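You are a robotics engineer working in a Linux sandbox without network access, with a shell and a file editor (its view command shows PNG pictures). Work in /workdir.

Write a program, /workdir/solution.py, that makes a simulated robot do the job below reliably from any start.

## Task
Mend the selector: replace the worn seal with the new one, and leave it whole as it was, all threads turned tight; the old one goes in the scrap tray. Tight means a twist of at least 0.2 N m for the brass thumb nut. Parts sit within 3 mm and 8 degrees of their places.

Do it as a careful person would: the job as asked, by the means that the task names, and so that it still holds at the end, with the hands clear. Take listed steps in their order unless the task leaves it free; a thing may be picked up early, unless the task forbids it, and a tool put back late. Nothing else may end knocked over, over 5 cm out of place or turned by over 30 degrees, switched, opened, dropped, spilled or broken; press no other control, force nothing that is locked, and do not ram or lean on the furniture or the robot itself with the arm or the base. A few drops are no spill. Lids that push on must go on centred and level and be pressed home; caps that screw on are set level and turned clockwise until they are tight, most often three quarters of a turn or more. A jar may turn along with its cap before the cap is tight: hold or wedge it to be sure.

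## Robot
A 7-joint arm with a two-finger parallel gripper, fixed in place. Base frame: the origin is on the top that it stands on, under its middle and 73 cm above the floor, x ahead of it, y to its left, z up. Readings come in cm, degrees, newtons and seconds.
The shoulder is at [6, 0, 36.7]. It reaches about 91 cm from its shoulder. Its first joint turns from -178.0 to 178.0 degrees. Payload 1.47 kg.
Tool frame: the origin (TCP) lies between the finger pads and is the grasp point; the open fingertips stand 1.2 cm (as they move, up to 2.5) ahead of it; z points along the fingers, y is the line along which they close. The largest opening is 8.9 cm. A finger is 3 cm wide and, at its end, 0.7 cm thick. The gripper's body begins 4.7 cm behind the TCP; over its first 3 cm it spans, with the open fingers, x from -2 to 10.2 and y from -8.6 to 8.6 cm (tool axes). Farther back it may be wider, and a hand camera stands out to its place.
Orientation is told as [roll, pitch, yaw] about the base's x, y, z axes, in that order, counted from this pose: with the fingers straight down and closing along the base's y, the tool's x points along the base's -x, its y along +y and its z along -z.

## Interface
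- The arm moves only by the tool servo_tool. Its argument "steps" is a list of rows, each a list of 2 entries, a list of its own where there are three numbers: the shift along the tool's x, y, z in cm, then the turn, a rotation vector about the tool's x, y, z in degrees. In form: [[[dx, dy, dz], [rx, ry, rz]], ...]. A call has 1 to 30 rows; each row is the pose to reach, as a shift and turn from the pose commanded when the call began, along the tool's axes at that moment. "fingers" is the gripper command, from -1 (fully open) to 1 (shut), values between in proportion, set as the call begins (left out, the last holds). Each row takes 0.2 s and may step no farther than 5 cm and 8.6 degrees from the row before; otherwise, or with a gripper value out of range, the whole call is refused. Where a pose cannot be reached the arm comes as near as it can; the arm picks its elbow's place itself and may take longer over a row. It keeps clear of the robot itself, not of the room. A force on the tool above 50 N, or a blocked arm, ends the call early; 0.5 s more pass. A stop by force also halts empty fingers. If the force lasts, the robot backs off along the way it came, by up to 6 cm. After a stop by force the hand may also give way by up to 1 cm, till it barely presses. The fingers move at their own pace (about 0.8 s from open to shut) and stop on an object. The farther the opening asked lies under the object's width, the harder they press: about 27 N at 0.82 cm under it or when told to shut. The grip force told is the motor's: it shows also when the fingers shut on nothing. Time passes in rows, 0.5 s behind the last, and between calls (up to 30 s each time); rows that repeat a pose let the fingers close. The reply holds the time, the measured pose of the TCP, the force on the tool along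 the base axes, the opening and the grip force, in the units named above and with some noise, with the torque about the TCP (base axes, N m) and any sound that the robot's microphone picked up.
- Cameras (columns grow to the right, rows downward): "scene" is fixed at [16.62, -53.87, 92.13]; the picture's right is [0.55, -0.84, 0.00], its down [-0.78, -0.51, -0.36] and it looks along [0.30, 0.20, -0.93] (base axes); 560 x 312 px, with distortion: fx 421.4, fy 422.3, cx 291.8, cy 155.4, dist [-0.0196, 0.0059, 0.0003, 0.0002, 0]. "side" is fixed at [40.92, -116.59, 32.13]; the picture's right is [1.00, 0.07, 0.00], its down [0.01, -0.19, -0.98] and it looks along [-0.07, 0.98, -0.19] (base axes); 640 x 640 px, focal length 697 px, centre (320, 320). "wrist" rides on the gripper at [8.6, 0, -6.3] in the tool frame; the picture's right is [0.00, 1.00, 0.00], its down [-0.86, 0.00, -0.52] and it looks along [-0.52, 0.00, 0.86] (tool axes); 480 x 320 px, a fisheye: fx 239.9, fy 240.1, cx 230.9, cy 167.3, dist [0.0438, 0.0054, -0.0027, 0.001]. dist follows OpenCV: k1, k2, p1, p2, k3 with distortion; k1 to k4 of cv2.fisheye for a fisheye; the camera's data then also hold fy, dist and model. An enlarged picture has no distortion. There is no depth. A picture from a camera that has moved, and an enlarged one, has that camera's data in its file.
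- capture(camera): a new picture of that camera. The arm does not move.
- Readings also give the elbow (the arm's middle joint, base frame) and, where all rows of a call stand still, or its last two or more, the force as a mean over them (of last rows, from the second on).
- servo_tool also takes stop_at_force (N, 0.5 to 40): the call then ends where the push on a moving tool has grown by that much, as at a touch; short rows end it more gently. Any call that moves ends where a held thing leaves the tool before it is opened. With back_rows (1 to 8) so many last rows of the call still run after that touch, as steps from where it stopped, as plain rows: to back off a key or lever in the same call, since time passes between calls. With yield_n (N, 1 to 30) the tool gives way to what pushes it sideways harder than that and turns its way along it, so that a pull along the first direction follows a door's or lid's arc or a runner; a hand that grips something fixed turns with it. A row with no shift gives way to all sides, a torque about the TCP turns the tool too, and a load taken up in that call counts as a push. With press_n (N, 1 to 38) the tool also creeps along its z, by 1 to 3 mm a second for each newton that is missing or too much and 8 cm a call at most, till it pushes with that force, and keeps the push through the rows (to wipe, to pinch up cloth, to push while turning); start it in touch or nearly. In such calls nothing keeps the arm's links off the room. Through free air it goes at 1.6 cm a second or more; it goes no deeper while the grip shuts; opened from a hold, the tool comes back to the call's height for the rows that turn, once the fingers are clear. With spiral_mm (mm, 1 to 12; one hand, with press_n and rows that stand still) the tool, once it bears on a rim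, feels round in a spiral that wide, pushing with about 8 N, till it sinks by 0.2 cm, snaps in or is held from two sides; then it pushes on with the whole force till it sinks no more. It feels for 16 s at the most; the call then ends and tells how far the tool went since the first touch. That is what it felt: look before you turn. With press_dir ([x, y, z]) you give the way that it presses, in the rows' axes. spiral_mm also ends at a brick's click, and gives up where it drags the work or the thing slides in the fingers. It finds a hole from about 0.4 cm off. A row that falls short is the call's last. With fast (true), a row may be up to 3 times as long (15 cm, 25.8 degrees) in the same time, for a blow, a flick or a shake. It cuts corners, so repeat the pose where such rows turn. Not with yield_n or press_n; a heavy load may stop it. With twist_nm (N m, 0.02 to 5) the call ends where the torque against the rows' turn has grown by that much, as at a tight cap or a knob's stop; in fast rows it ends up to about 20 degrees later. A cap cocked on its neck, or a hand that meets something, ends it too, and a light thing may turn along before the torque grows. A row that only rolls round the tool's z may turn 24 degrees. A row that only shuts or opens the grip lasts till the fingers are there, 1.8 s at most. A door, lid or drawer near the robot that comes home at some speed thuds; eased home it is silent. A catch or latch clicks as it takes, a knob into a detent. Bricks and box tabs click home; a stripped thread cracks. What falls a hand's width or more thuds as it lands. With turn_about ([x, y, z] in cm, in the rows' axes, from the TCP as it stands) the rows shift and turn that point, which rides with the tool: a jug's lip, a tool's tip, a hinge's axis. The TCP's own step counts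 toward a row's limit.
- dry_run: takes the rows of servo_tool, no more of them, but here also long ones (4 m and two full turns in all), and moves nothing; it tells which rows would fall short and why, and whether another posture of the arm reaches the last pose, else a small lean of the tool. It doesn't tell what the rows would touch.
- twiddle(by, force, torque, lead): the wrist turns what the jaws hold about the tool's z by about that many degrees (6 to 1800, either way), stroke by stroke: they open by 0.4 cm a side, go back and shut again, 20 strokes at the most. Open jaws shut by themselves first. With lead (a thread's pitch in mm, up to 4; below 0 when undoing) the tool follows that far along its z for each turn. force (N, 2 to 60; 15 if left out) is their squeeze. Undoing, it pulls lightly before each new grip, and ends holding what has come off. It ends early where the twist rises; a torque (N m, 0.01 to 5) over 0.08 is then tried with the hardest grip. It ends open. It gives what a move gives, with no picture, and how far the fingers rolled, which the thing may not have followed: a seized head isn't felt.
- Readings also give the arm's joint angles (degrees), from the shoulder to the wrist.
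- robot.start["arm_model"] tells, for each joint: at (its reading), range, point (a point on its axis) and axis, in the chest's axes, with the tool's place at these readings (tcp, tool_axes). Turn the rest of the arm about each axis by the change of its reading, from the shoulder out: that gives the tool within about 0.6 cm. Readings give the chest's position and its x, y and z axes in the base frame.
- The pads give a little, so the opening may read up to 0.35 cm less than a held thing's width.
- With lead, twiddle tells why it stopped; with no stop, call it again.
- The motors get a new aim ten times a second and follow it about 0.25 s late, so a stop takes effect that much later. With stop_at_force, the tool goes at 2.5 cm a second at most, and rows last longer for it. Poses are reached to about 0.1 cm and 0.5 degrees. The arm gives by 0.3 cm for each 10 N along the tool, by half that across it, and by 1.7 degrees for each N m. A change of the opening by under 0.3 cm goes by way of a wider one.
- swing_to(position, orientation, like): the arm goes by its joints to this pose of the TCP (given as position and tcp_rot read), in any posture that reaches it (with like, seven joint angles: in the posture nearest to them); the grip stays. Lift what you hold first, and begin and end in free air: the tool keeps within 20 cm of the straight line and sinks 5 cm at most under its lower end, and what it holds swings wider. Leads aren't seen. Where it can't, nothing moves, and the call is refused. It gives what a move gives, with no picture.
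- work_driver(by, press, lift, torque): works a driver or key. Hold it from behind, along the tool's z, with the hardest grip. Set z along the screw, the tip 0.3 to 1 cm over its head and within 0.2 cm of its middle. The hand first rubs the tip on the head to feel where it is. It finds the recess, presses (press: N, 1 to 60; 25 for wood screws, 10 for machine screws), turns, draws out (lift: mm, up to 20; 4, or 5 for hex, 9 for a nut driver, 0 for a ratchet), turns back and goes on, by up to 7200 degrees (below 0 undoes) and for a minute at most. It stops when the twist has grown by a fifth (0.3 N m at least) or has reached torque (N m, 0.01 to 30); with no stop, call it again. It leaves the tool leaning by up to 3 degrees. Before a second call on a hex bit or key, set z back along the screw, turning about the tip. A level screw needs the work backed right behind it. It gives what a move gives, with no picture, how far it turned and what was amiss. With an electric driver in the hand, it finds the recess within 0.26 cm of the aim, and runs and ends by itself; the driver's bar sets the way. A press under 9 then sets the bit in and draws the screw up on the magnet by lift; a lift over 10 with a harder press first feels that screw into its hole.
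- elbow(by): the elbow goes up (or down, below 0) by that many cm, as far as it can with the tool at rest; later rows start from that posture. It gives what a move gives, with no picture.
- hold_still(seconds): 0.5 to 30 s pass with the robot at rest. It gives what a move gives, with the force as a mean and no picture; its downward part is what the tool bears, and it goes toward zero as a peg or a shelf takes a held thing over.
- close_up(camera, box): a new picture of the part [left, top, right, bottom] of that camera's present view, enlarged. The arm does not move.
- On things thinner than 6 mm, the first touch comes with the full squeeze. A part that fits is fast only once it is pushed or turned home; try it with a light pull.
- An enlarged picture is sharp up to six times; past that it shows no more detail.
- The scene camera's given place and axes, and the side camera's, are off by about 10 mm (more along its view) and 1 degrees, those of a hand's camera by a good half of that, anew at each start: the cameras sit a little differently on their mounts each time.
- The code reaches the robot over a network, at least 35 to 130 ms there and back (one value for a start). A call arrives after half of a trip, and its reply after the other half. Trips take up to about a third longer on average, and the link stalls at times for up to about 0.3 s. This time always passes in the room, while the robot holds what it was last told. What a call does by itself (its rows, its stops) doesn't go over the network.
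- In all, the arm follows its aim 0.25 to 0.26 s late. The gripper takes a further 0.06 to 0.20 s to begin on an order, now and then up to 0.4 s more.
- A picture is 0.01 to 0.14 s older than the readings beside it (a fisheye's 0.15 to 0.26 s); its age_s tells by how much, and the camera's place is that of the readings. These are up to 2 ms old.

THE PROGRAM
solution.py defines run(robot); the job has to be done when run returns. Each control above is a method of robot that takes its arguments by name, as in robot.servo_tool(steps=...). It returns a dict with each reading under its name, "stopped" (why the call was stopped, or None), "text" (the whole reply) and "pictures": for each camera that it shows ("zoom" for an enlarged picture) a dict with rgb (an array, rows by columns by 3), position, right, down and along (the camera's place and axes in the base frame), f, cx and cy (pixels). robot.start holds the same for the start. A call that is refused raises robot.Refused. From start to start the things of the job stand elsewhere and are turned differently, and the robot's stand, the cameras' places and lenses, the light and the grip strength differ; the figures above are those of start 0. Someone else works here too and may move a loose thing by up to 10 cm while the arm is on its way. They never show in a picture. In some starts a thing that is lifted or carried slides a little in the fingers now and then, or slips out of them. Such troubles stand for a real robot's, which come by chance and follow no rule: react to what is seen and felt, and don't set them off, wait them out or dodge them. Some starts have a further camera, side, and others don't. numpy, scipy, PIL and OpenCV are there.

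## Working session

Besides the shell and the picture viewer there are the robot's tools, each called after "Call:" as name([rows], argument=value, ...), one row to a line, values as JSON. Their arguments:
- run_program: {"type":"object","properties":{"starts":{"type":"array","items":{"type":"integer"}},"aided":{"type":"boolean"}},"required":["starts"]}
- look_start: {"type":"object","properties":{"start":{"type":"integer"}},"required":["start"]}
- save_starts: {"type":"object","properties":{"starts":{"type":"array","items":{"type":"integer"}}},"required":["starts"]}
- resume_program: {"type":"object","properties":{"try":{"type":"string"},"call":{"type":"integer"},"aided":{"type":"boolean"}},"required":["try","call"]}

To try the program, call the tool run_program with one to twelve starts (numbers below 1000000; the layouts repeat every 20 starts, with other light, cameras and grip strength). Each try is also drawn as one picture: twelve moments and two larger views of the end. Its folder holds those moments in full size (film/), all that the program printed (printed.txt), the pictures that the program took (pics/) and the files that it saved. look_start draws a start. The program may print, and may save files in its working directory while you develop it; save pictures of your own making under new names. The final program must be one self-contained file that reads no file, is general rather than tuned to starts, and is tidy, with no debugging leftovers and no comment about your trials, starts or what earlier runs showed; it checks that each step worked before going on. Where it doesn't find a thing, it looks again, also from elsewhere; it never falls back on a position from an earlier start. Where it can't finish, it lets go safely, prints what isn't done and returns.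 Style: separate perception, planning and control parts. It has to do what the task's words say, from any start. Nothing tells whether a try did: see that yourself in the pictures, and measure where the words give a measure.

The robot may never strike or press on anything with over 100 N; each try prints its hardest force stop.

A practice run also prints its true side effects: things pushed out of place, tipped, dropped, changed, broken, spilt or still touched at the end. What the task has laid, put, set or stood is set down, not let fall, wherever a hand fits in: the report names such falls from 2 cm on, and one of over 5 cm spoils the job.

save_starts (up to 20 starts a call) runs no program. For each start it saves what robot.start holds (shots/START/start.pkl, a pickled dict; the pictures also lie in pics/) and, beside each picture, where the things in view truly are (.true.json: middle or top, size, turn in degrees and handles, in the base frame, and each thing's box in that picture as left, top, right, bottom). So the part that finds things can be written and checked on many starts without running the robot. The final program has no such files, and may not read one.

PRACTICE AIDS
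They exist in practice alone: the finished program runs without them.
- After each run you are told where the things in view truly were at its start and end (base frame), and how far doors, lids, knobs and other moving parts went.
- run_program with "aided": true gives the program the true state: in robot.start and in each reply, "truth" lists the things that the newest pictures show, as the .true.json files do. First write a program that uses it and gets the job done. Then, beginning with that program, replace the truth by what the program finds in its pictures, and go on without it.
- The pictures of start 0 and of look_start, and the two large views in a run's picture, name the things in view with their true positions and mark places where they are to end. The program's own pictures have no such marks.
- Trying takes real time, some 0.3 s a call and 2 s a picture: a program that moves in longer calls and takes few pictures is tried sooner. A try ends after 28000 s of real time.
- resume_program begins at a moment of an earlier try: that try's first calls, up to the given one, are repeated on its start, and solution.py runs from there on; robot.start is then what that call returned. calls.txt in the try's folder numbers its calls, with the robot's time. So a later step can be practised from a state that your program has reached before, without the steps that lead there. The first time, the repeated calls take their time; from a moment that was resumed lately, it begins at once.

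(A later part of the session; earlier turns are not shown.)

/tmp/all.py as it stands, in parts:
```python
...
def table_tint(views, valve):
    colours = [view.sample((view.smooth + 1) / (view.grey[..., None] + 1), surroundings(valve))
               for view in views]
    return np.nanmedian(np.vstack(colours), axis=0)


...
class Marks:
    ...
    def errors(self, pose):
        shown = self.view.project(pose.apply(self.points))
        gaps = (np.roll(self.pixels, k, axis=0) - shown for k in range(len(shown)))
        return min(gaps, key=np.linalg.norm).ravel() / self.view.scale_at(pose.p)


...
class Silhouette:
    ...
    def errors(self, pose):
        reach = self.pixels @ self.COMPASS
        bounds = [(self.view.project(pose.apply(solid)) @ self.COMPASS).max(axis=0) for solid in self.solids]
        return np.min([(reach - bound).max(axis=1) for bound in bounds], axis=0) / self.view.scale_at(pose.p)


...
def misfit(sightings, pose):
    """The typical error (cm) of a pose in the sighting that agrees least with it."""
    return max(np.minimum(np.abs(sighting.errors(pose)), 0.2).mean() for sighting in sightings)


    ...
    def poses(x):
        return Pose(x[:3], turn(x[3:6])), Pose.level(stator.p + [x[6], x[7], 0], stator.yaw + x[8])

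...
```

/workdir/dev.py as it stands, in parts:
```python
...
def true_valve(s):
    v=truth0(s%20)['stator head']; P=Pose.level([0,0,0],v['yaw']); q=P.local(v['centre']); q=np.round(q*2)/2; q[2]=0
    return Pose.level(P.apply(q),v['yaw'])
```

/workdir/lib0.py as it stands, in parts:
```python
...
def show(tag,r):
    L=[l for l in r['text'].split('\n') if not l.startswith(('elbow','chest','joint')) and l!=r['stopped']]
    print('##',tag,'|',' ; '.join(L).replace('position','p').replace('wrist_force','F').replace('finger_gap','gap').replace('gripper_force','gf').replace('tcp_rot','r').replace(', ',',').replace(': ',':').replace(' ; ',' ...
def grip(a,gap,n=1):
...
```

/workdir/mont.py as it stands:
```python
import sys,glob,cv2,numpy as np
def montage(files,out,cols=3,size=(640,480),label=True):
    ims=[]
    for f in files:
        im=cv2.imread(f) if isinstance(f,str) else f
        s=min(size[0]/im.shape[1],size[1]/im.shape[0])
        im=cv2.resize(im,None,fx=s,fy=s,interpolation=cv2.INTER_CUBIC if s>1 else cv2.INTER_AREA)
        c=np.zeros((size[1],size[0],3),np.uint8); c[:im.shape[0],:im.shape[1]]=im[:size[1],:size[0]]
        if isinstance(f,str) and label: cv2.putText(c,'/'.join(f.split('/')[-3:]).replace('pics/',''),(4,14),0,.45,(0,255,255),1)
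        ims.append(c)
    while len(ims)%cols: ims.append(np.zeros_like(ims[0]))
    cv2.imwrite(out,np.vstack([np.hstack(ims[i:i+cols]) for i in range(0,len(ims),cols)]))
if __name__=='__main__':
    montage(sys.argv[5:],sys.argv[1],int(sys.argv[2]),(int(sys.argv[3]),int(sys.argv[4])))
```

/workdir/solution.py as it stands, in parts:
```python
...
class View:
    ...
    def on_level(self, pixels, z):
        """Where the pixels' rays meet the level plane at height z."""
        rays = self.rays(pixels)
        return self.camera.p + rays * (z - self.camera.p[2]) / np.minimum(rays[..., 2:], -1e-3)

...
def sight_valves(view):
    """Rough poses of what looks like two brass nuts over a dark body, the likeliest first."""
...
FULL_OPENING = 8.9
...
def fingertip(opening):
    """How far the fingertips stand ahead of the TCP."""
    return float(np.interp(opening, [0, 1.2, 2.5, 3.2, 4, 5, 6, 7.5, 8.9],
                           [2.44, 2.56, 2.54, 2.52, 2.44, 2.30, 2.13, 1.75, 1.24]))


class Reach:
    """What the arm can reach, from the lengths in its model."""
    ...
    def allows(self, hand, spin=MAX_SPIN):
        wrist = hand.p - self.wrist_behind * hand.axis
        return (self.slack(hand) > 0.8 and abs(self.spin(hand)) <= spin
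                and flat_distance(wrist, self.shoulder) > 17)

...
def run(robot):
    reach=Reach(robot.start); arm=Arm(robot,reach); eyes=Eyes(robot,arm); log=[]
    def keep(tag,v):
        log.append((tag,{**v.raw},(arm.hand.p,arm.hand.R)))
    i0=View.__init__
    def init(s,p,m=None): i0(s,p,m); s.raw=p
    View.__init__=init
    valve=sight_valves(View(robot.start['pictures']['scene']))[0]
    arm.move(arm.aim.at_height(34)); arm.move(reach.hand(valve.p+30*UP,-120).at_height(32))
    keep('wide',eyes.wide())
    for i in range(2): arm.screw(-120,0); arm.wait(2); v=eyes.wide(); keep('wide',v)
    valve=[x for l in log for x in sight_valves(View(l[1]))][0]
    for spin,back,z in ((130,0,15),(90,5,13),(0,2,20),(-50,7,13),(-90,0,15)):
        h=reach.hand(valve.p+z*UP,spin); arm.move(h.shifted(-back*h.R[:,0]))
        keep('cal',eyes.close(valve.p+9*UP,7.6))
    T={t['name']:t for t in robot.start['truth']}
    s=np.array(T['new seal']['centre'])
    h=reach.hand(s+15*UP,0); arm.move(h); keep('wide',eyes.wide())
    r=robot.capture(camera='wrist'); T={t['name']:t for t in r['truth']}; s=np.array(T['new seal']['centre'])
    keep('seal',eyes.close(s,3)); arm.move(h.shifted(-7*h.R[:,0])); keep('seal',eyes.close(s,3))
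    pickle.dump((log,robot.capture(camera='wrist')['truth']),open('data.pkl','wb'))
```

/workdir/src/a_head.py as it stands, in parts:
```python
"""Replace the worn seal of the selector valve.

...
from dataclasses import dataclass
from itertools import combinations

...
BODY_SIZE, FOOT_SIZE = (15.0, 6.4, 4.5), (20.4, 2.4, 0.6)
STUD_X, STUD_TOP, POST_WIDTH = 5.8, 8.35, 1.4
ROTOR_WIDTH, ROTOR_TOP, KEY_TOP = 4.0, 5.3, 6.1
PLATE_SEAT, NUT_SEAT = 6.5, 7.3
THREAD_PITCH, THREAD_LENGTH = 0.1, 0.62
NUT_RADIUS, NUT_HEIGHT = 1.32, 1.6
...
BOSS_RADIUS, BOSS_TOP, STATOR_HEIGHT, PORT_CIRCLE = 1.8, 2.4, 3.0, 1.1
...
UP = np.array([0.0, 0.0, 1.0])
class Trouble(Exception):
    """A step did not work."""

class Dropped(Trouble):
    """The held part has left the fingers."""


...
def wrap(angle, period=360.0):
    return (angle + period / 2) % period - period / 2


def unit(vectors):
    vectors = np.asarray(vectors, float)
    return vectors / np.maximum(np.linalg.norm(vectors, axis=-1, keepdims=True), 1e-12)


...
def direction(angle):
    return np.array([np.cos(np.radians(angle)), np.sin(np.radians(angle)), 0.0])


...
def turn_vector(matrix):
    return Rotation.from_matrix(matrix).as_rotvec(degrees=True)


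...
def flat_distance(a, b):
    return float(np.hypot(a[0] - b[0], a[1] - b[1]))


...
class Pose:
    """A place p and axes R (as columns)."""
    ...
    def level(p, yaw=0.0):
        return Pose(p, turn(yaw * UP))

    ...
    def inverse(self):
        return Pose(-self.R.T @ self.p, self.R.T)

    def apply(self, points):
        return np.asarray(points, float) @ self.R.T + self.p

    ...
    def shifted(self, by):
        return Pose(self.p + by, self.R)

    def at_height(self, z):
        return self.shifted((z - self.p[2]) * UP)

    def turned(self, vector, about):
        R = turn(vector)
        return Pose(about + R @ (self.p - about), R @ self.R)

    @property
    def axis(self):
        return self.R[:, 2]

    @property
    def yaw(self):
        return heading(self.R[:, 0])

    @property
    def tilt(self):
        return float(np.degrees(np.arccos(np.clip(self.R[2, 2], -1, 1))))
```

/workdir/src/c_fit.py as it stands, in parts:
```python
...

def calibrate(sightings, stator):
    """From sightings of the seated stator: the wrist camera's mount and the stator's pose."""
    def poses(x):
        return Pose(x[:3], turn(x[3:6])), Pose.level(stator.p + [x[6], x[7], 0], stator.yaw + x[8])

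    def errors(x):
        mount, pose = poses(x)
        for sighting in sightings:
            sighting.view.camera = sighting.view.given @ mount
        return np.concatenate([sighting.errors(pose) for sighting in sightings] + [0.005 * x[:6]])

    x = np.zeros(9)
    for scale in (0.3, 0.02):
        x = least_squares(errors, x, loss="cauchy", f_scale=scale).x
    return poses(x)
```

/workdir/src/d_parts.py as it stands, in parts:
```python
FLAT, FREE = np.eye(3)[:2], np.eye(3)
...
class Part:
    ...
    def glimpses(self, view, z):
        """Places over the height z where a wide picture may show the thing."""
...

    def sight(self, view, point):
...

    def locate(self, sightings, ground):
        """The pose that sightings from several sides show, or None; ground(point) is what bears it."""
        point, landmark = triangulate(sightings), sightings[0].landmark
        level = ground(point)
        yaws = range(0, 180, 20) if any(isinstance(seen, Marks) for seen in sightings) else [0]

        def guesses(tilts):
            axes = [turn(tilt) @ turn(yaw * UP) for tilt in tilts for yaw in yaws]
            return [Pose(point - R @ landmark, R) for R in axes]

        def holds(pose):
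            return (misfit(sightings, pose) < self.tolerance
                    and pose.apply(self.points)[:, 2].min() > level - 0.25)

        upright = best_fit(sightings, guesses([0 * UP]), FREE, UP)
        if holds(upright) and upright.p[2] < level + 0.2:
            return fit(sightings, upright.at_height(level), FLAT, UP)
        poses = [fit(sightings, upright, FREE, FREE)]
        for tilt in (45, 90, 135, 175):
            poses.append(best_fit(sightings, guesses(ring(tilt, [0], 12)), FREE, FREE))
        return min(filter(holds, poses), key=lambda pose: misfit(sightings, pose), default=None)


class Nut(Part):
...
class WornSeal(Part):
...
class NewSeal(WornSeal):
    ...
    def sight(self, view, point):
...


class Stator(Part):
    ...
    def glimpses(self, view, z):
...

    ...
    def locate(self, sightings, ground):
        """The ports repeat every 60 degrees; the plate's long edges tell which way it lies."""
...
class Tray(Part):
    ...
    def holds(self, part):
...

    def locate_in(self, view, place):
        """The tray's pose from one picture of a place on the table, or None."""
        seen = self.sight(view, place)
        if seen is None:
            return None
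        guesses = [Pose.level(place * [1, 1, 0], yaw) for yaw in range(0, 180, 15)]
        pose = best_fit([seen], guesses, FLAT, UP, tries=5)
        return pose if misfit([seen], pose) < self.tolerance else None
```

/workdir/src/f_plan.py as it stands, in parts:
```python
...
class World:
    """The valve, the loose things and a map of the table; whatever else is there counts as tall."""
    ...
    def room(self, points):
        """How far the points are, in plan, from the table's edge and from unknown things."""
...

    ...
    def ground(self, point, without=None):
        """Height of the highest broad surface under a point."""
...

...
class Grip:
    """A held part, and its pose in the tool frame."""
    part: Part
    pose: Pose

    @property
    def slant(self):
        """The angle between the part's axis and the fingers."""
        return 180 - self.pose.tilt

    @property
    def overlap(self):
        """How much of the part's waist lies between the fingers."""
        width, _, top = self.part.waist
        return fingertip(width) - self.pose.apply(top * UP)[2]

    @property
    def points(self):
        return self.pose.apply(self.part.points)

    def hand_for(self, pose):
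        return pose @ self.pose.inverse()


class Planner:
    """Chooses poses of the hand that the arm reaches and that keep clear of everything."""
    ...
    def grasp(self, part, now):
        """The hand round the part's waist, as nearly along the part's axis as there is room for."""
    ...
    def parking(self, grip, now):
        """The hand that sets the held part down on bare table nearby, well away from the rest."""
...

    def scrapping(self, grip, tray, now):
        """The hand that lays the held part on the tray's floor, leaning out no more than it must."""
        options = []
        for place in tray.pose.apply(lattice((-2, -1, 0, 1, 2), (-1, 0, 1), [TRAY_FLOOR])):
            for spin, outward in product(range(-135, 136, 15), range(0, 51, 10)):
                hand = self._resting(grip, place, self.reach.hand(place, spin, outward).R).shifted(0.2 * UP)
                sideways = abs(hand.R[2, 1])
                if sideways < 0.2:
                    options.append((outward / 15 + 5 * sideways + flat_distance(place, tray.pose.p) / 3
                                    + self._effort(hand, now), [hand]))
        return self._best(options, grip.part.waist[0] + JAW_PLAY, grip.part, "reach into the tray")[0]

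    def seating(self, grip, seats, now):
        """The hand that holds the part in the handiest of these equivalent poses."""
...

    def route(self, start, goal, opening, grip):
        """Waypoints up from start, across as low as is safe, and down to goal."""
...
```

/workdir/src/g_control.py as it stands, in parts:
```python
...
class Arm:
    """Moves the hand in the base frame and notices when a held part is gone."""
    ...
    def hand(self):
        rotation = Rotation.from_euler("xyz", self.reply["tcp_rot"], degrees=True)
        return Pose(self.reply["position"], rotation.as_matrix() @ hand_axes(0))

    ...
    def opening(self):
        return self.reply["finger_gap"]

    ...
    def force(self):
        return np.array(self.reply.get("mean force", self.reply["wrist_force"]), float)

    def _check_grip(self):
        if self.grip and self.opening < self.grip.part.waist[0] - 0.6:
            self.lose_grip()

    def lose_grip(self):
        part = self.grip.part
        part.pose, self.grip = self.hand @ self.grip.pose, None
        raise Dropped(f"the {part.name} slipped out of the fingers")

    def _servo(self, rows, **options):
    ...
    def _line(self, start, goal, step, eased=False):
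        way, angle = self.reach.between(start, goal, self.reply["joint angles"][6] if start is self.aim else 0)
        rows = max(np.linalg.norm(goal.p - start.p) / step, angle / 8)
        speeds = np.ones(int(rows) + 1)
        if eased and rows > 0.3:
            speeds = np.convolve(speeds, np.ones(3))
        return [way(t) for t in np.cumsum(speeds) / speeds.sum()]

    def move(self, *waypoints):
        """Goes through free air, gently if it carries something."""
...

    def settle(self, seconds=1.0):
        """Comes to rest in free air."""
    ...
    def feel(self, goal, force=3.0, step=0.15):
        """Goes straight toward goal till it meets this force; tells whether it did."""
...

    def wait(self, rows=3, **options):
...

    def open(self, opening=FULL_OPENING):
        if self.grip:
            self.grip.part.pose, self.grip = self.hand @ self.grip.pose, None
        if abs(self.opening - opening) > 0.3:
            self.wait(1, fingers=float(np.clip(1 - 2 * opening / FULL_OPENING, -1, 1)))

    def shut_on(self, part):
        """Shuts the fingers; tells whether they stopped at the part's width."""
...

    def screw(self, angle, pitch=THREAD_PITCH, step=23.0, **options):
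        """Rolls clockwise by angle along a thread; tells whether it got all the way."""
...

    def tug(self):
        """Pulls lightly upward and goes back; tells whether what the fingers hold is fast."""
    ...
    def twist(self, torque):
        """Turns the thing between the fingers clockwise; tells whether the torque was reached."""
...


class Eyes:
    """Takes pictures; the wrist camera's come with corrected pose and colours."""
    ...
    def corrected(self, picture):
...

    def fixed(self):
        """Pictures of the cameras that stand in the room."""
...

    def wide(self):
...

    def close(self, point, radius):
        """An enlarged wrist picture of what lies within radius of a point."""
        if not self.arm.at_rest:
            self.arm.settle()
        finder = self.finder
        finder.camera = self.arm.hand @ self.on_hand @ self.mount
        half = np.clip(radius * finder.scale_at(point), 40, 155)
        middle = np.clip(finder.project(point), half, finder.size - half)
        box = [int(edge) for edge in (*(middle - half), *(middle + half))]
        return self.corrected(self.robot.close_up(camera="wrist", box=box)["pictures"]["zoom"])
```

```bash
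cd /workdir && python3 - <<'E'
s=open('src/d_parts.py').read()
s=s.replace('''        if holds(upright) and upright.p[2] < level + 0.2:
            return fit(sightings, upright.at_height(level), FLAT, UP)
''','''        if holds(upright):
            return upright if upright.p[2] > level + 0.2 else fit(sightings, upright.at_height(level), FLAT, UP)
''')
open('src/d_parts.py','w').write(s)
s=open('src/f_plan.py').read()
s=s.replace('''    """A held part, and its pose in the tool frame."""
    part: Part
    pose: Pose
''','''    """A held part, its pose in the tool frame, and the pose that a picture of it then gave."""
    part: Part
    pose: Pose
    shown: Pose = None
''')
open('src/f_plan.py','w').write(s)
s=open('src/a_head.py').read()
s=s.replace("import combinations","import combinations, product")
open('src/a_head.py','w').write(s)
E
cat > src/h_job.py <<'E'
# ============================================================================
# The job
# ============================================================================

class Scout:
    """Takes the camera to where it can see, and keeps the poses of the things up to date."""
    OVERVIEW_HEIGHT = 32.0
    CALIBRATION_POSES = ((100, 0, 15), (50, 7, 13), (0, 2, 20), (-20, -1, 13), (-60, 7, 13), (-120, 0, 15),
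                         (-90, 4, 18), (20, 5, 15), (75, 3, 17))    # spin, way back from the ports, height

    def __init__(self, arm, eyes, reach):
        self.arm, self.eyes, self.reach = arm, eyes, reach
        self.world = self.planner = None

    def travel(self, goal):
        self.arm.move(*self.planner.route(self.arm.aim, goal, self.arm.opening, self.arm.grip))

    def overviews(self, point):
        """Wide pictures all round from high over a point."""
        arm = self.arm
        arm.move(arm.aim.at_height(max(arm.aim.p[2], self.OVERVIEW_HEIGHT)))
        for spin in np.copysign(120, self.reach.spin(arm.aim)) * np.array([1, 0, -1]):
            arm.move(self.reach.hand(point, spin).at_height(self.OVERVIEW_HEIGHT))
            yield self.eyes.wide()

    def _valve_hints(self):
        for view in self.eyes.fixed():
            yield from sight_valves(view)
        side = np.copysign(1, self.arm.aim.p[1])
        for bearing in side * np.array([80, 40, 0, -40, -80]):
            for view in list(self.overviews(50 * direction(bearing))):
                yield from sight_valves(view)

    def _calibrate(self, stator, valve):
        """Measures the wrist camera's mount and the seated stator; tells whether that worked."""
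        guess, sightings = valve.at_height(PLATE_SEAT), []
        for spin, back, height in self.CALIBRATION_POSES:
            self.arm.move(self.reach.hand(valve.p + height * UP, spin) @ Pose([-back, 0, 0]))
            seen = stator.sight(self.eyes.close(guess.apply(STATOR_HEIGHT * UP), 4.5), guess.apply(UP))
            sightings += [seen] if seen else []
            if len(sightings) >= 6:
                mount, pose = calibrate(sightings, guess)
                if sum(misfit([seen], pose) < 0.02 for seen in sightings) >= 5:
                    self.eyes.mount, stator.pose = mount, pose
                    return True
        return False

    def survey(self, stator, tray, others):
        """Finds the valve, calibrates the camera on it and maps the table."""
        self.arm.open()
        for hint in self._valve_hints():
            if not self.reach.allows(self.reach.hand(hint.p + 20 * UP)):
                continue
            views = list(self.overviews(hint.p - 2 * unit(hint.p)))
            valves = [valve for view in views for valve in sight_valves(view) if flat_distance(valve.p, hint.p) < 12]
            if not valves:
                continue
            valve = Pose.level(np.median([valve.p for valve in valves], axis=0), valves[0].yaw)
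            self.eyes.tint = self.eyes.tint * table_tint(views, valve)
            if self._calibrate(stator, valve):
                break
        else:
            raise Trouble("the valve was not found")
        views = [self.eyes.corrected(view.picture) for view in views]
        trays = (tray.locate_in(view, place, 0.2) for view in views for place in tray.glimpses(view, 0))
        tray.pose = next(filter(None, trays), None)
        self.world = World(stator.pose.at_height(0), [stator, tray, *others], views)
        self.planner = Planner(self.reach, self.world)

    def _places(self, part, view):
        """Places on the table or the valve where a wide picture may show the part, nearest first."""
        world, places = self.world, []
        for z in (0.0, BODY_SIZE[2], NUT_SEAT):
            places += [place for place in part.glimpses(view, z)
                       if world.room(place) > -1 and abs(world.ground(place, part) - z) < 1.6]
        last = world.valve.p if part.pose is None else part.pose.p
        places = [place for place in places if not self._taken(part, place)]
        return sorted(places, key=lambda place: flat_distance(place, last))

    def _taken(self, part, place):
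        return any(type(other) is type(part) and other is not part and flat_distance(other.middle, place) < 1.5
                   for other in self.world.things)

    def _examine(self, part, point, spin):
        """Looks closely at a point from two sides; tells whether the part was measured there."""
        try:
            lookouts = self.planner.lookouts(point, spin, FULL_OPENING, part)
        except Trouble:
            return False
        sightings = []
        for hand in lookouts:
            self.travel(hand)
            self.arm.open()
            seen = part.sight(self.eyes.close(point, max(4.5, 0.42 * part.size[0])), point)
            if seen is None:
                return False
            sightings.append(seen)
            point = seen.view.on_level(seen.pixels.mean(axis=0), point[2])
        pose = part.locate(sightings, lambda place: self.world.ground(place, part))
        if pose is None or self._taken(part, pose.apply(part.size[2] / 2 * UP)):
            return False
        part.pose = pose
        return True

    def _wide_views(self):
        """Ever wider looks: from here, from over the valve, from the room, from round the valve."""
        yield self.eyes.wide()
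        for offset in ((0, 0, 0), None, (-18, -8, 0), (-18, 14, 0), (0, -14, 0)):
            point = self.world.valve.apply(offset or (-18, -8, 0))
            if self.reach.allows(self.reach.hand(point).at_height(self.OVERVIEW_HEIGHT)):
                self.travel(self.reach.hand(point).at_height(self.OVERVIEW_HEIGHT))
                yield from list(self.overviews(point) if offset else self.eyes.fixed())

    def find(self, part):
        """Measures the part where it was last seen, or else searches for it."""
        spin = float(np.clip(self.reach.spin(self.arm.aim), -45, 30))
        if part.pose is not None and self._examine(part, part.middle, spin):
            return
        visited = []
        for view in self._wide_views():
            for place in self._places(part, view)[:4]:
                visits = sum(flat_distance(place, earlier) < 2.5 for earlier in visited)
                visited.append(place)
                if visits < 3 and self._examine(part, place, (-75, 45, -15)[visits]):
                    return
        raise Lost(f"the {part.name} was not found")

    def find_tray(self, tray):
        for view in self._wide_views():
            for place in self._places(tray, view)[:2]:
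                self.travel(self.planner.lookouts(place + 5 * UP, 0, self.arm.opening, tray)[0])
                pose = tray.locate_in(self.eyes.close(place, 10), place, tray.tolerance)
                if pose is not None:
                    tray.pose = pose
                    return
        raise Lost(f"the {tray.name} was not found")

    def confirm(self, part):
        """Looks at the part from where the hand is; tells whether it still lies as it was seen."""
        seen = part.sight(self.eyes.close(part.middle, 3.0), part.middle)
        if seen is None:
            return False
        pose = fit([seen], part.pose, FLAT, UP)
        if flat_distance(pose.p, part.pose.p) > 0.4 or misfit([seen], pose) > 1.5 * part.tolerance:
            return False
        part.pose = pose
        return True

    def check_grip(self):
        """Looks at the held part and takes note if it has slid; tells whether it was seen."""
        self.arm.settle()
        grip, hand = self.arm.grip, self.arm.hand
        part = grip.part
        part.pose = hand @ (grip.shown or grip.pose)
        seen = part.sight(self.eyes.close(part.middle, 3.0), part.middle)
        if seen is None:
            return False
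        pose = fit([seen], part.pose, FREE, [hand.R[:, 1], part.pose.axis])
        if misfit([seen], pose) > 1.5 * part.tolerance:
            return False
        shown = hand.inverse() @ pose
        if grip.shown is None:
            grip.shown = shown
        elif np.mean(np.abs(seen.errors(part.pose) - seen.errors(pose))) > 0.015:
            grip.pose, grip.shown = shown @ grip.shown.inverse() @ grip.pose, shown
        return True


class Handler:
    """Picks parts up, sets them down and turns the nuts."""
    STROKE = 290.0
    HOVER = 1.2

    def __init__(self, arm, scout):
        self.arm, self.scout = arm, scout
        self.reach, self.planner = scout.reach, scout.planner

    def rise(self, by):
        self.arm.move(self.arm.aim.shifted(by * UP))

    def _descend(self, hand):
        """Lowers the open fingers to a grasp, by feel for the last stretch."""
        self.arm.move(hand.shifted(1.7 * UP))
        if self.arm.feel(hand, force=4.0, step=0.25):
            if self.arm.hand.p[2] > hand.p[2] + 0.3:
                raise Blocked("the fingers met something")
            self.rise(0.15)

    def _take_hold(self, part):
        """Notes how the part sits between the shut fingers, which centre it."""
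        self.scout.confirm(part)
        pose = self.arm.hand.inverse() @ part.pose
        self.arm.grip = Grip(part, pose.shifted([0, -pose.apply(part.size[2] / 2 * UP)[1], 0]))
        self.scout.check_grip()

    def pick(self, part):
        arm = self.arm
        if arm.grip:
            return
        hand, middle = self.planner.grasp(part, arm.aim), part.middle
        arm.open(part.waist[0] + JAW_PLAY)
        self.scout.travel(hand.shifted(3.5 * UP))
        if not self.scout.confirm(part):
            raise Trouble(f"the {part.name} is not where it was seen")
        self._descend(hand.shifted(part.middle - middle))
        if not arm.shut_on(part):
            raise Trouble(f"the fingers missed the {part.name}")
        self._take_hold(part)
        if arm.feel(arm.aim.shifted(2.4 * UP), force=15.0, step=0.3):
            arm.open(part.waist[0] + JAW_PLAY)
            raise Trouble(f"the {part.name} does not come up")

    def _bring(self, hand_for, hover):
        """Carries the held part over its goal; hand_for() is the hand there, for the grip as it is."""
        self.scout.travel(hand_for().shifted(hover * UP))
        for _ in range(3):
            before = self.arm.grip.pose
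            self.scout.check_grip()
            if self.arm.grip.pose is before:
                break
            self.scout.travel(hand_for().shifted(hover * UP))
        return self.arm.aim.shifted(-hover * UP)

    def _touch_down(self, hand):
        """Lowers the held part till it touches; tells how far over the goal that was."""
        if not self.arm.feel(hand.shifted(-0.7 * UP)):
            raise Trouble(f"nothing was felt under the {self.arm.grip.part.name}")
        return self.arm.hand.p[2] - hand.p[2]

    def let_go(self):
        self.arm.open(self.arm.grip.part.waist[0] + JAW_PLAY)
        self.rise(3.5)

    def park(self):
        arm = self.arm
        hand = self._bring(lambda: self.planner.parking(arm.grip, arm.aim), self.HOVER)
        if self._touch_down(hand) > 0.65:
            raise Blocked(f"something lies where the {arm.grip.part.name} was to go")
        self.let_go()

    def lay_in(self, tray):
        arm, scout = self.arm, self.scout
        for _ in range(3):
            hand = self._bring(lambda: self.planner.scrapping(arm.grip, tray, arm.aim), 7.0)
            pose = tray.locate_in(scout.eyes.wide(), tray.middle, 0.2)
            if pose is not None and flat_distance(pose.p, tray.pose.p) < 0.6:
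                break
            scout.find_tray(tray)
        else:
            raise Trouble("the tray does not stay where it was seen")
        arm.move(hand.shifted(3.2 * UP))
        if self._touch_down(hand.shifted(-0.2 * UP)) > 0.9:
            raise Trouble("the hand met the tray's rim")
        self.let_go()

    def _press_home(self, hand, play):
        """Lowers the held part into its seat, feeling round for it if it lands on a rim."""
        if self._touch_down(hand) > play:
            self.arm.wait(press_n=6, spiral_mm=3)
            if self.arm.hand.p[2] > hand.p[2] + play:
                raise BadGrip(f"the {self.arm.grip.part.name} did not go into its seat")

    def seat(self, seats, hover):
        """Puts the held part into one of these equivalent poses."""
        def hand_for():
            hand = self.planner.seating(self.arm.grip, seats, self.arm.aim)
            if hand is None or self.arm.grip.slant > 6 or self.arm.grip.overlap < 0.3:
                raise BadGrip(f"the {self.arm.grip.part.name} is not held straight")
            return hand

        self._press_home(self._bring(hand_for, hover), 0.3)
        self.let_go()

    def _over_nut(self, nut, stud, spin):
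        """Brings the open fingers round a nut that is on its stud."""
        hand = self.reach.hand(stud, spin).at_height(nut.pose.p[2] + 0.3 + fingertip(2 * NUT_RADIUS))
        self.arm.open(2 * NUT_RADIUS + JAW_PLAY)
        self.scout.travel(hand.shifted(3.5 * UP))
        self.arm.settle()
        self._descend(hand)

    def _regrip(self, nut, stud, roll):
        """Opens, rolls back for the next stroke and shuts again."""
        arm = self.arm
        arm.open(2 * NUT_RADIUS + 1.0)
        arm.screw(roll, pitch=0)
        arm.settle(0.5)
        arm.move(self.reach.hand(stud, self.reach.spin(arm.aim)).at_height(arm.aim.p[2]))
        self._grip_nut(nut)

    def _grip_nut(self, nut):
        if not self.arm.shut_on(nut):
            raise Trouble(f"the fingers missed the {nut.name}")

    def unscrew(self, nut, stud):
        arm = self.arm
        self._over_nut(nut, stud, -self.STROKE / 2)
        self._grip_nut(nut)
        height = arm.aim.p[2]
        for _ in range(12):
            if not arm.screw(-self.STROKE):
                raise Trouble(f"the {nut.name} does not turn")
            if not arm.tug():
                break
            self._regrip(nut, stud, self.STROKE)
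        else:
            raise Trouble(f"the {nut.name} does not come off")
        nut.pose = Pose(stud).at_height(nut.pose.p[2] + arm.aim.p[2] - height)
        self._take_hold(nut)
        if arm.feel(arm.aim.shifted(1.2 * UP), force=5.0):
            arm.open(2 * NUT_RADIUS + 1.0)
            raise Trouble(f"the {nut.name} still hangs on its thread")

    def start_nut(self, nut, stud):
        """Sets the held nut on its stud and turns it with a light push till the thread has taken."""
        arm = self.arm

        def hand_for():
            grip = arm.grip
            if grip.slant > 4 or abs(grip.pose.p[0]) > 0.3 or grip.overlap < 0.4:
                raise BadGrip(f"the {nut.name} is not held straight")
            hand = self.reach.hand(stud, self.STROKE / 2).at_height(NUT_SEAT + THREAD_LENGTH)
            return hand @ Pose(-grip.pose.p)

        self._press_home(self._bring(hand_for, 1.6), 0.28)
        arm.screw(self.STROKE, pitch=0, step=8, press_n=3, turn_about=arm.grip.pose.p.tolist())
        for _ in range(2):
            if arm.tug():
                return
            self._regrip(nut, stud, -self.STROKE)
            arm.screw(self.STROKE, pitch=0, step=8, press_n=3)
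        if not arm.tug():
            raise Trouble(f"the thread of the {nut.name} did not take")

    def run_down(self, nut, stud):
        """Turns a nut on its stud clockwise till it meets resistance."""
        arm = self.arm
        self._over_nut(nut, stud, self.STROKE / 2)
        self._grip_nut(nut)
        for _ in range(12):
            if not arm.screw(self.STROKE, twist_nm=0.1):
                break
            self._regrip(nut, stud, -self.STROKE)
        arm.open(2 * NUT_RADIUS + JAW_PLAY)
        self.rise(3.5)

    def tighten(self, nut, stud):
        """Tells whether the nut was twisted hard enough; a weak grip may slip at the higher torque."""
        self._over_nut(nut, stud, 60)
        tight = any(self.arm.twist(torque) for torque in TIGHTENING_TORQUES)
        self.rise(3.5)
        return tight


class Job:
    """The steps of the repair in their order; each is repeated till it is seen to be done."""
    TRIES = 10

    def __init__(self, robot):
        reach = Reach(robot.start)
        self.refused = robot.Refused
        self.arm = Arm(robot, reach)
        self.scout = Scout(self.arm, Eyes(robot, self.arm), reach)
        self.world = self.handler = None
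        self.nuts = [Nut("near nut"), Nut("far nut")]
        self.stator, self.tray = Stator("stator head"), Tray("scrap tray")
        self.worn, self.new = WornSeal("worn seal"), NewSeal("new seal")

    def steps(self):
        return [("find the valve, the new seal and the tray", self.look_round),
                ("take the near nut off", lambda: self.take_off_nut(0)),
                ("take the far nut off", lambda: self.take_off_nut(1)),
                ("lift the stator head off", self.take_off_stator),
                ("put the worn seal in the scrap tray", self.scrap_worn_seal),
                ("fit the new seal", self.fit_new_seal),
                ("put the stator head back", self.fit_stator),
                ("screw the near nut on", lambda: self.fit_nut(0)),
                ("screw the far nut on", lambda: self.fit_nut(1)),
                ("tighten the near nut", lambda: self.tighten_nut(0)),
                ("tighten the far nut", lambda: self.tighten_nut(1))]

    def look_round(self):
        self.scout.survey(self.stator, self.tray, [*self.nuts, self.worn, self.new])
        self.world, self.handler = self.scout.world, Handler(self.arm, self.scout)
        self.worn.pose = self.world.valve.at_height(ROTOR_TOP)
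        for nut, stud in zip(self.nuts, self.world.studs):
            nut.pose = Pose(stud).at_height(NUT_SEAT)
        self.scout.find(self.new)
        self.scout.find_tray(self.tray)

    def achieve(self, part, done, act):
        """Acts on a part till it is seen to lie as wanted."""
        trouble = Trouble(f"the {part.name} does not stay in its place")
        for _ in range(self.TRIES):
            try:
                self.recover(trouble, part)
                trouble = Trouble(f"the {part.name} does not stay in its place")
                if not self.arm.grip:
                    self.scout.find(part)
                    if done():
                        return
                act()
            except Lost:
                raise
            except (Trouble, self.refused) as error:
                print(f"{error}; trying again")
                trouble = error
                self.back_off()
        raise trouble

    def back_off(self):
        if not self.arm.grip:
            self.arm.open(max(self.arm.opening + JAW_PLAY, 4.0) if self.arm.squeezing else self.arm.opening)
        self.arm.feel(self.arm.aim.shifted(3.5 * UP), force=20.0, step=0.5)

    def recover(self, trouble, part):
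        if isinstance(trouble, Blocked):
            self.scout.glance_round(part)
        if isinstance(trouble, BadGrip) and self.arm.grip:
            self.handler.park()

    @staticmethod
    def stands_aside(part):
        return part.pose.p[2] < 0.25 and part.pose.tilt < 5

    @staticmethod
    def on_stud(nut, stud):
        return flat_distance(nut.pose.p, stud) < 0.3 and NUT_SEAT - 0.3 < nut.pose.p[2] < STUD_TOP

    def seated(self, part, height):
        error = self.world.valve.at_height(height).inverse() @ part.pose
        return np.linalg.norm(error.p) < 0.22 and error.tilt < 3 and abs(wrap(error.yaw, 180)) < 6

    def take_off_nut(self, index):
        nut, stud = self.nuts[index], self.world.studs[index]

        def act():
            if not self.arm.grip and self.on_stud(nut, stud):
                self.handler.unscrew(nut, stud)
            self.handler.pick(nut)
            self.handler.park()

        self.achieve(nut, lambda: self.stands_aside(nut), act)

    def take_off_stator(self):
        def act():
            self.handler.pick(self.stator)
            self.handler.park()

        self.achieve(self.stator, lambda: self.stands_aside(self.stator), act)

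    def scrap_worn_seal(self):
        def act():
            self.handler.pick(self.worn)
            self.handler.lay_in(self.tray)

        self.achieve(self.worn, lambda: self.tray.holds(self.worn), act)

    def fit_new_seal(self):
        seat = self.world.valve.at_height(ROTOR_TOP)

        def act():
            self.handler.pick(self.new)
            self.handler.seat([seat, seat @ Pose.level(0 * UP, 180)], KEY_TOP - ROTOR_TOP + 1.0)

        self.achieve(self.new, lambda: self.seated(self.new, ROTOR_TOP), act)

    def fit_stator(self):
        def act():
            self.handler.pick(self.stator)
            self.handler.seat([self.world.valve.at_height(PLATE_SEAT)], STUD_TOP - PLATE_SEAT + 1.0)

        self.achieve(self.stator, lambda: self.seated(self.stator, PLATE_SEAT), act)

    def fit_nut(self, index):
        nut, stud = self.nuts[index], self.world.studs[index]

        def act():
            if self.arm.grip or not self.on_stud(nut, stud):
                self.handler.pick(nut)
                self.handler.start_nut(nut, stud)
                self.arm.open(2 * NUT_RADIUS + JAW_PLAY)
            self.handler.run_down(nut, stud)

        self.achieve(nut, lambda: self.on_stud(nut, stud) and nut.pose.p[2] < NUT_SEAT + 0.2, act)

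    def tighten_nut(self, index):
        if not self.handler.tighten(self.nuts[index], self.world.studs[index]):
            raise Trouble(f"the {self.nuts[index].name} did not come tight")

    def withdraw(self):
        """Sets down what is still held and takes the hand clear."""
        try:
            if self.arm.grip:
                self.handler.park()
        except Trouble:
            if self.arm.grip:
                self.arm.feel(self.arm.aim.at_height(2.0))
        self.arm.open(self.arm.opening + JAW_PLAY)
        self.arm.feel(self.arm.aim.at_height(max(self.arm.aim.p[2], 20.0)), force=10.0, step=0.5)


def run(robot):
    job = Job(robot)
    steps = job.steps()
    try:
        while steps:
            steps[0][1]()
            steps.pop(0)
    except (Trouble, robot.Refused) as trouble:
        print(f"Stopped: {trouble}. Not done: {'; '.join(name for name, _ in steps)}.")
    job.withdraw()
E
python3 - <<'E'
s=open('/workdir/src/a_head.py').read()
s=s.replace('''class Dropped(Trouble):
    """The held part has left the fingers."""
''','''class Blocked(Trouble):
    """The hand met something that was not known to be there."""


class BadGrip(Trouble):
    """The held part has to be set down and taken anew."""


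class Lost(Trouble):
    """A thing is nowhere to be seen."""
''')
open('/workdir/src/a_head.py','w').write(s)
s=open('/workdir/src/g_control.py').read()
s=s.replace('''            self.lose_grip()

    def lose_grip(self):
        part = self.grip.part
        part.pose, self.grip = self.hand @ self.grip.pose, None
        raise Dropped(f"the {part.name} slipped out of the fingers")
''','''            raise Trouble(f"the {self._part_with().name} slipped out of the fingers")

    def _part_with(self):
        grip, self.grip = self.grip, None
        grip.part.pose = self.hand @ grip.pose
        return grip.part
''').replace("            self.grip.part.pose, self.grip = self.hand @ self.grip.pose, None\n","            self._part_with()\n")
s=s.replace('''    @property
    def force(self):''','''    @property
    def squeezing(self):
        return self.reply["gripper_force"] > 5

    @property
    def force(self):''')
open('/workdir/src/g_control.py','w').write(s)
s=open('/workdir/src/d_parts.py').read()
s=s.replace("def locate_in(self, view, place):","def locate_in(self, view, place, tolerance):").replace("return pose if misfit([seen], pose) < self.tolerance else None","return pose if misfit([seen], pose) < tolerance else None")
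open('/workdir/src/d_parts.py','w').write(s)
s=open('/workdir/src/h_job.py').read()
s=s.replace('''    def confirm(self, part):''','''    def glance_round(self, busy):
        """Takes rough note of where the other things on the table lie now."""
        self.travel(self.reach.hand(self.world.valve.p).at_height(20))
        views = list(self.overviews(self.world.valve.apply([-2, 0, 0])))
        for thing in self.world.things:
            if thing is not busy and thing.pose is not None and thing.pose.p[2] < 0.25:
                places = [place for view in views for place in self._places(thing, view) if place[2] < 3]
                shift = min((place - thing.middle for place in places), key=np.linalg.norm, default=0 * UP)
                if 1.0 < np.linalg.norm(shift) < 12:
                    thing.pose = thing.pose.shifted(shift)

    def confirm(self, part):''')
open('/workdir/src/h_job.py','w').write(s)
E
cat > dbg_log.py <<'E'


# ---- development logging ----
import pickle,time,traceback
np.set_printoptions(precision=3,suppress=True,linewidth=200)
class _Spy:
    def __init__(s,r): s.r=r; s.start=r.start; s.Refused=r.Refused; s.n=0; s.t=0; s.f=open('log.txt','w')
    def log(s,*a): print('%3d %6.1f'%(s.n,s.t),*a,file=s.f,flush=True)
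    def __getattr__(s,name):
        def call(**k):
            s.n+=1; r=getattr(s.r,name)(**k); s.t=r.get('time',s.t)
            kk={a:b for a,b in k.items() if a!='steps'}
            if name not in('capture','close_up'):
                s.log('   .',name[:5],len(k.get('steps',[])),np.round(k['steps'][-1],2).ravel().tolist() if 'steps' in k else '',kk,'p',r['position'],'F',r['wrist_force'],'M',r['moment'],'gap',r['finger_gap'],r['gripper_force'],'j7',r['joint angles'][6],r['stopped'] or '', [l for l in r['text'].split('\n') if 'sound' in l.lower() or 'reach' in l or 'heard' in l] or '')
            return r
        return call
def _show(x):
    if isinstance(x,Pose):
        q=_J.scout.world.valve.inverse()@x if _J.scout.world else x
        return 'P(%s yaw %.1f tilt %.1f)'%(q.p,q.yaw,q.tilt)
    if isinstance(x,Part): return x.name+':'+_show(x.pose)
    if isinstance(x,(list,tuple)): return '['+' '.join(_show(y) for y in x)+']'
    if isinstance(x,(Marks,Silhouette,View,Grip)) or callable(x): return type(x).__name__
    if isinstance(x,float): return '%.3f'%x
    return str(x)
def _trace(cls,*names,extra=None):
    for name in names:
        def mk(f,name):
            def g(self,*a,**k):
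                t=time.process_time()
                try: r=f(self,*a,**k)
                except Exception as e: _S.log(name,'RAISED',repr(e)); raise
                _S.log(name,_show(a),'->',_show(r),extra(self,a,r) if extra else '','cpu %.1f'%(time.process_time()-t)); return r
            return g
        setattr(cls,name,mk(getattr(cls,name),name))
def _gp(p): return 'None' if p is None else '%s sl %.1f yaw %.1f'%(p.p,180-p.tilt,p.yaw)
_trace(Scout,'_examine','find_tray','confirm','glance_round')
_trace(Scout,'_calibrate',extra=lambda s,a,r:(s.eyes.mount.p,turn_vector(s.eyes.mount.R),s.eyes.tint))
_trace(Scout,'check_grip',extra=lambda s,a,r:'pose '+_gp(s.arm.grip.pose)+' shown '+_gp(s.arm.grip.shown))
_trace(Part,'locate',extra=lambda s,a,r:r and round(misfit(a[0],r),3))
_trace(Tray,'locate_in')
_trace(Handler,'pick','park','_touch_down','unscrew','start_nut','run_down','tighten','seat','lay_in')
_trace(Planner,'grasp','parking','scrapping',extra=lambda s,a,r:'spin %.0f'%s.reach.spin(r))
_cal=calibrate
def calibrate(S,g):
    r=_cal(S,g); _S.log('calibrate',np.array([misfit([x],r[1]) for x in S])); return r
_fit=fit
def fit(S,g,sh,tu=()):
    r=_fit(S,g,sh,tu)
    import sys
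    if sys._getframe(1).f_code.co_name in('confirm','check_grip'): _S.log('  fit d',_J.arm.hand.R.T@(r.p-g.p),'rot',_J.arm.hand.R.T@turn_vector(r.R@g.R.T),'mis %.3f chg %.3f'%(misfit(S,r),np.mean(np.abs(S[0].errors(g)-S[0].errors(r)))))
    return r
_init=Job.__init__
def _i(s,r):
    global _J
    _J=s; _init(s,r)
Job.__init__=_i
_run=run
def run(robot):
    global _S
    _S=_Spy(robot)
    try: _run(_S)
    except Exception: _S.log(traceback.format_exc()); print(traceback.format_exc()[-600:])
    e=_J.scout.eyes; v=_J.scout.world and _J.scout.world.valve
    pickle.dump(((e.mount.p,e.mount.R),e.tint,v and (v.p,v.R)),open('state.pkl','wb'))
E
cat > mk.sh <<'E'
#!/bin/sh
cd /workdir && cat src/*.py "$@" > solution.py && python3 -c "import solution"
E
chmod +x mk.sh && ./mk.sh dbg_log.py && wc -l solution.py
```

```text
1684 solution.py
```

Call:
run_program(starts=[2,4])

```text
start 2: the program ran to its end; ended at 419 s after 267 calls; force stops 0; side effects: none; picture: runs/013_start2/film.png
truly, at the start (base frame, cm): new seal middle [39.9, -16.3, 0.6], turned -136.0 degrees; stator head middle [41.4, -32.2, 8.0], turned -45.0 degrees; brass thumb nut middle [37.3, -28.1, 8.1], turned -45.0 degrees; brass thumb nut middle [45.5, -36.3, 8.1], turned -45.0 degrees; worn seal middle [41.4, -32.2, 5.9], turned -45.0 degrees; scrap tray top [57.5, -37.2, 0.4], turned -48.0 degrees; scrap tray middle [57.5, -37.2, 1.4], turned -48.0 degrees
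truly, at the end (base frame, cm): new seal middle [39.9, -16.3, 0.6], turned -136.0 degrees; stator head middle [41.4, -32.2, 8.0], turned -45.0 degrees; brass thumb nut middle [37.3, -28.1, 8.1], turned -45.0 degrees; brass thumb nut middle [45.5, -36.3, 8.1], turned -45.0 degrees; worn seal middle [41.4, -32.2, 5.9], turned -45.0 degrees; scrap tray top [57.5, -37.2, 0.4], turned -48.0 degrees; leaflet middle [65.7, -17.1, 13.3], turned -47.0 degrees; scrap tray middle [57.5, -37.2, 1.4], turned -48.0 degrees; pipette tip middle [12.4, 11.0, 3.0], turned -45.0 degrees; pipette tip middle [15.2, 13.8, 3.0], turned -45.0 degrees; reagent tube middle [18.0, 16.6, 3.2], turned -45.0 degrees; reagent tube middle [20.9, 19.4, 3.2], turned -45.0 degrees; filter cartridge middle [23.7, 22.3, 3.5], turned -45.0 degrees
the near nut does not come up; trying again
the near nut does not come up; trying again
the near nut does not come up; trying again
Stopped: the near nut was not found. Not done: take the near nut off; take the far nut off; lift the stator head off; put the worn seal in the scrap tray; fit the new seal; put the stator head back; screw the near nut on; screw the far nut on; tighten the near nut; tighten the far nut.

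start 4: the program ran to its end; ended at 311 s after 190 calls; force stops 0; side effects: none; picture: runs/013_start4/film.png
truly, at the start (base frame, cm): new seal middle [47.7, -28.4, 0.6], turned -164.0 degrees; stator head middle [44.9, -35.7, 8.0], turned -45.0 degrees; brass thumb nut middle [40.8, -31.6, 8.1], turned -45.0 degrees; brass thumb nut middle [49.0, -39.8, 8.1], turned -45.0 degrees; worn seal middle [44.9, -35.7, 5.9], turned -45.0 degrees; scrap tray top [55.8, -47.8, 0.4], turned 47.0 degrees; leaflet middle [55.3, -11.0, 13.3], turned -36.0 degrees
truly, at the end (base frame, cm): new seal middle [47.7, -28.4, 0.6], turned -164.0 degrees; stator head middle [44.9, -35.7, 8.0], turned -45.0 degrees; brass thumb nut middle [40.8, -31.6, 8.1], turned -45.0 degrees; brass thumb nut middle [49.0, -39.8, 8.1], turned -45.0 degrees; worn seal middle [44.9, -35.7, 5.9], turned -45.0 degrees; scrap tray top [55.8, -47.8, 0.4], turned 47.0 degrees; leaflet middle [55.3, -11.0, 13.3], turned -36.0 degrees; scrap tray middle [55.8, -47.8, 1.4], turned 47.0 degrees
Stopped: the near nut was not found. Not done: take the near nut off; take the far nut off; lift the stator head off; put the worn seal in the scrap tray; fit the new seal; put the stator head back; screw the near nut on; screw the far nut on; tighten the near nut; tighten the far nut.
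```

```bash
cd /workdir && wc -l src/* | tail -9; grep -v '    \. ' runs/013_start2/log.txt | cut -c1-200 | head -36; grep -v '    \. ' runs/013_start4/log.txt | cut -c1-200 | head -12; python3 mont.py v/m1.png 6 310 310 $(ls runs/013_start2/pics/*zoom.png | sed -n '9,14p') $(ls runs/013_start4/pics/*zoom.png | sed -n '9,20p')
```

```text
  147 src/a_head.py
  142 src/b_view.py
  177 src/c_fit.py
  150 src/d_parts.py
   94 src/e_hand.py
  222 src/f_plan.py
  164 src/g_control.py
  523 src/h_job.py
 1619 total
 29   40.1 calibrate [0.007 0.002 0.002 0.005 0.003 0.004]
 29   40.1 _calibrate [stator head:P([ 41.397 -32.073   6.5  ] yaw -45.0 tilt 0.0) P([ 41.053 -32.31    0.   ] yaw -44.7 tilt 0.0)] -> True (array([0.063, 0.513, 0.329]), array([ 0.11 ,  0.065, -0.123
 29   40.1 locate_in [View [ 57.557 -37.114   1.4  ] 0.200] -> P([ 57.297 -37.263   0.   ] yaw 131.7 tilt 0.0)  cpu 0.1
 36   48.9 locate [[Marks Marks] function] -> P([-12.229  10.213   0.   ] yaw 88.6 tilt 0.0) 0.025 cpu 0.0
 36   48.9 _examine [new seal:P([-12.229  10.213   0.   ] yaw 88.6 tilt 0.0) [ 39.973 -16.291   0.6  ] -75] -> True  cpu 0.1
 51   76.6 locate_in [View [ 57.549 -37.158   1.4  ] 0.130] -> P([14.992  7.948  0.   ] yaw 175.8 tilt 0.0)  cpu 0.0
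 51   76.6 find_tray [scrap tray:P([14.992  7.948  0.   ] yaw 175.8 tilt 0.0)] -> None  cpu 0.2
 57   85.0 locate [[Silhouette Silhouette] function] -> None None cpu 0.3
 57   85.0 _examine [near nut:P([-5.8  0.   7.3] yaw 45.0 tilt 0.0) [ 37.298 -27.97    8.1  ] 0.042] -> False  cpu 0.4
 64   94.3 locate [[Silhouette Silhouette] function] -> P([-5.793 -0.051  9.01 ] yaw 42.7 tilt 170.3) 0.05 cpu 0.3
 64   94.3 _examine [near nut:P([-5.793 -0.051  9.01 ] yaw 42.7 tilt 170.3) [ 37.286 -27.84    8.1  ] -75] -> True  cpu 0.4
 64   94.3 grasp [near nut:P([-5.793 -0.051  9.01 ] yaw 42.7 tilt 170.3) P([-5.628 -0.863 17.124] yaw -71.7 tilt 179.9)] -> P([-6.086  1.219 10.144] yaw -76.6 tilt 125.0) spin -82 cpu 0.2
 68  100.8   fit d [0.192 0.007 0.273] rot [-1.943 -0.005  1.366] mis 0.065 chg 0.196
 68  100.8 confirm [near nut:P([-5.72  -0.376  9.01 ] yaw 40.4 tilt 170.3)] -> True  cpu 0.0
 73  107.0   fit d [-0.015  0.02  -0.021] rot [ 1.074  0.003 -0.754] mis 0.052 chg 0.022
 73  107.0 confirm [near nut:P([-5.745 -0.356  9.01 ] yaw 41.7 tilt 170.3)] -> True  cpu 0.0
 75  108.7   fit d [-0.333  0.032 -0.025] rot [ 1.313  9.646 -0.624] mis 0.019 chg 0.055
 75  108.7 check_grip [] -> True pose [-0.217  0.011  1.639] sl 115.4 yaw -102.6 shown [-0.549  0.043  1.615] sl 125.0 yaw -107.9 cpu 0.0
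 77  111.0 pick RAISED Trouble('the near nut does not come up')
 85  123.7 locate [[Silhouette Silhouette] function] -> None None cpu 0.4
 85  123.7 _examine [near nut:P([-5.701 -0.349  9.018] yaw 41.8 tilt 170.2) [ 37.2   -28.176   8.23 ] -45.000] -> False  cpu 0.4
 92  131.8 locate [[Silhouette Silhouette] function] -> P([-5.79  -0.027  8.983] yaw 93.3 tilt 171.4) 0.049 cpu 0.3
 92  131.8 _examine [near nut:P([-5.79  -0.027  8.983] yaw 93.3 tilt 171.4) [ 37.364 -27.824   8.1  ] -75] -> True  cpu 0.4
 92  131.8 grasp [near nut:P([-5.79  -0.027  8.983] yaw 93.3 tilt 171.4) P([-5.52  -0.832 17.07 ] yaw -71.6 tilt 179.9)] -> P([-6.28   1.162 10.137] yaw -66.6 tilt 125.0) spin -71 cpu 0.2
 96  138.4   fit d [0.083 0.023 0.118] rot [-14.361  -0.     10.13 ] mis 0.063 chg 0.091
 96  138.4 confirm [near nut:P([-5.754 -0.168  8.983] yaw 75.7 tilt 171.4)] -> True  cpu 0.0
101  144.5   fit d [ 0.042 -0.007  0.059] rot [ 20.747   0.025 -14.581] mis 0.042 chg 0.046
101  144.5 confirm [near nut:P([-5.719 -0.232  8.983] yaw 101.1 tilt 171.4)] -> True  cpu 0.0
103  146.2   fit d [-0.213  0.028  0.038] rot [-24.065   8.589  11.999] mis 0.019 chg 0.054
103  146.2 check_grip [] -> True pose [-0.167  0.002  1.705] sl 116.5 yaw -154.3 shown [-0.38   0.029  1.743] sl 124.8 yaw -126.3 cpu 0.0
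105  148.8 pick RAISED Trouble('the near nut does not come up')
113  161.1 locate [[Silhouette Silhouette] function] -> None None cpu 0.3
113  161.1 _examine [near nut:P([-5.677 -0.215  8.994] yaw 101.2 tilt 171.0) [ 37.278 -28.093   8.204] -45.000] -> False  cpu 0.4
120  169.2 locate [[Silhouette Silhouette] function] -> P([-5.794 -0.076  9.043] yaw 42.0 tilt 169.5) 0.053 cpu 0.3
120  169.2 _examine [near nut:P([-5.794 -0.076  9.043] yaw 42.0 tilt 169.5) [ 37.376 -27.835   8.1  ] -75] -> True  cpu 0.4
120  169.2 grasp [near nut:P([-5.794 -0.076  9.043] yaw 42.0 tilt 169.5) P([-5.51  -0.81  17.088] yaw -71.6 tilt 179.8)] -> P([-6.285  1.141 10.163] yaw -66.6 tilt 125.0) spin -71 cpu 0.2
 29   39.1 calibrate [0.006 0.012 0.005 0.011 0.01  0.012]
 29   39.1 _calibrate [stator head:P([ 44.831 -35.673   6.5  ] yaw -45.0 tilt 0.0) P([ 45.037 -35.208   0.   ] yaw -43.9 tilt 0.0)] -> True (array([ 0.612, -0.063, -2.515]), array([ 0.35 , -0.355,  0.
 29   39.1 locate_in [View [ 55.57  -47.736   1.4  ] 0.200] -> P([ 56.131 -48.045   0.   ] yaw 49.3 tilt 0.0)  cpu 0.1
 47   69.6 locate [[Marks Marks] function] -> P([-3.203  7.245  0.   ] yaw 61.0 tilt 0.0) 0.022 cpu 0.0
 47   69.6 _examine [new seal:P([-3.203  7.245  0.   ] yaw 61.0 tilt 0.0) [ 40.922 -31.345   7.9  ] -75] -> True  cpu 0.1
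 51   74.7 locate_in [View [ 55.428 -47.826   1.4  ] 0.130] -> P([16.225 -0.895  0.   ] yaw 92.1 tilt 0.0)  cpu 0.0
 51   74.7 find_tray [scrap tray:P([16.225 -0.895  0.   ] yaw 92.1 tilt 0.0)] -> None  cpu 0.1
 57   82.9 locate [[Silhouette Silhouette] function] -> None None cpu 0.3
 57   82.9 _examine [near nut:P([-5.8 -0.   7.3] yaw 45.0 tilt 0.0) [ 40.728 -31.574   8.1  ] -0.006] -> False  cpu 0.4
 64   92.0 locate [[Silhouette Silhouette] function] -> None None cpu 0.3
 64   92.0 _examine [near nut:P([-5.8 -0.   7.3] yaw 45.0 tilt 0.0) [ 40.691 -31.472   8.1  ] -75] -> False  cpu 0.4
 67   96.1 _examine [near nut:P([-5.8 -0.   7.3] yaw 45.0 tilt 0.0) [ 37.518 -28.14    0.8  ] -75] -> False  cpu 0.0
```

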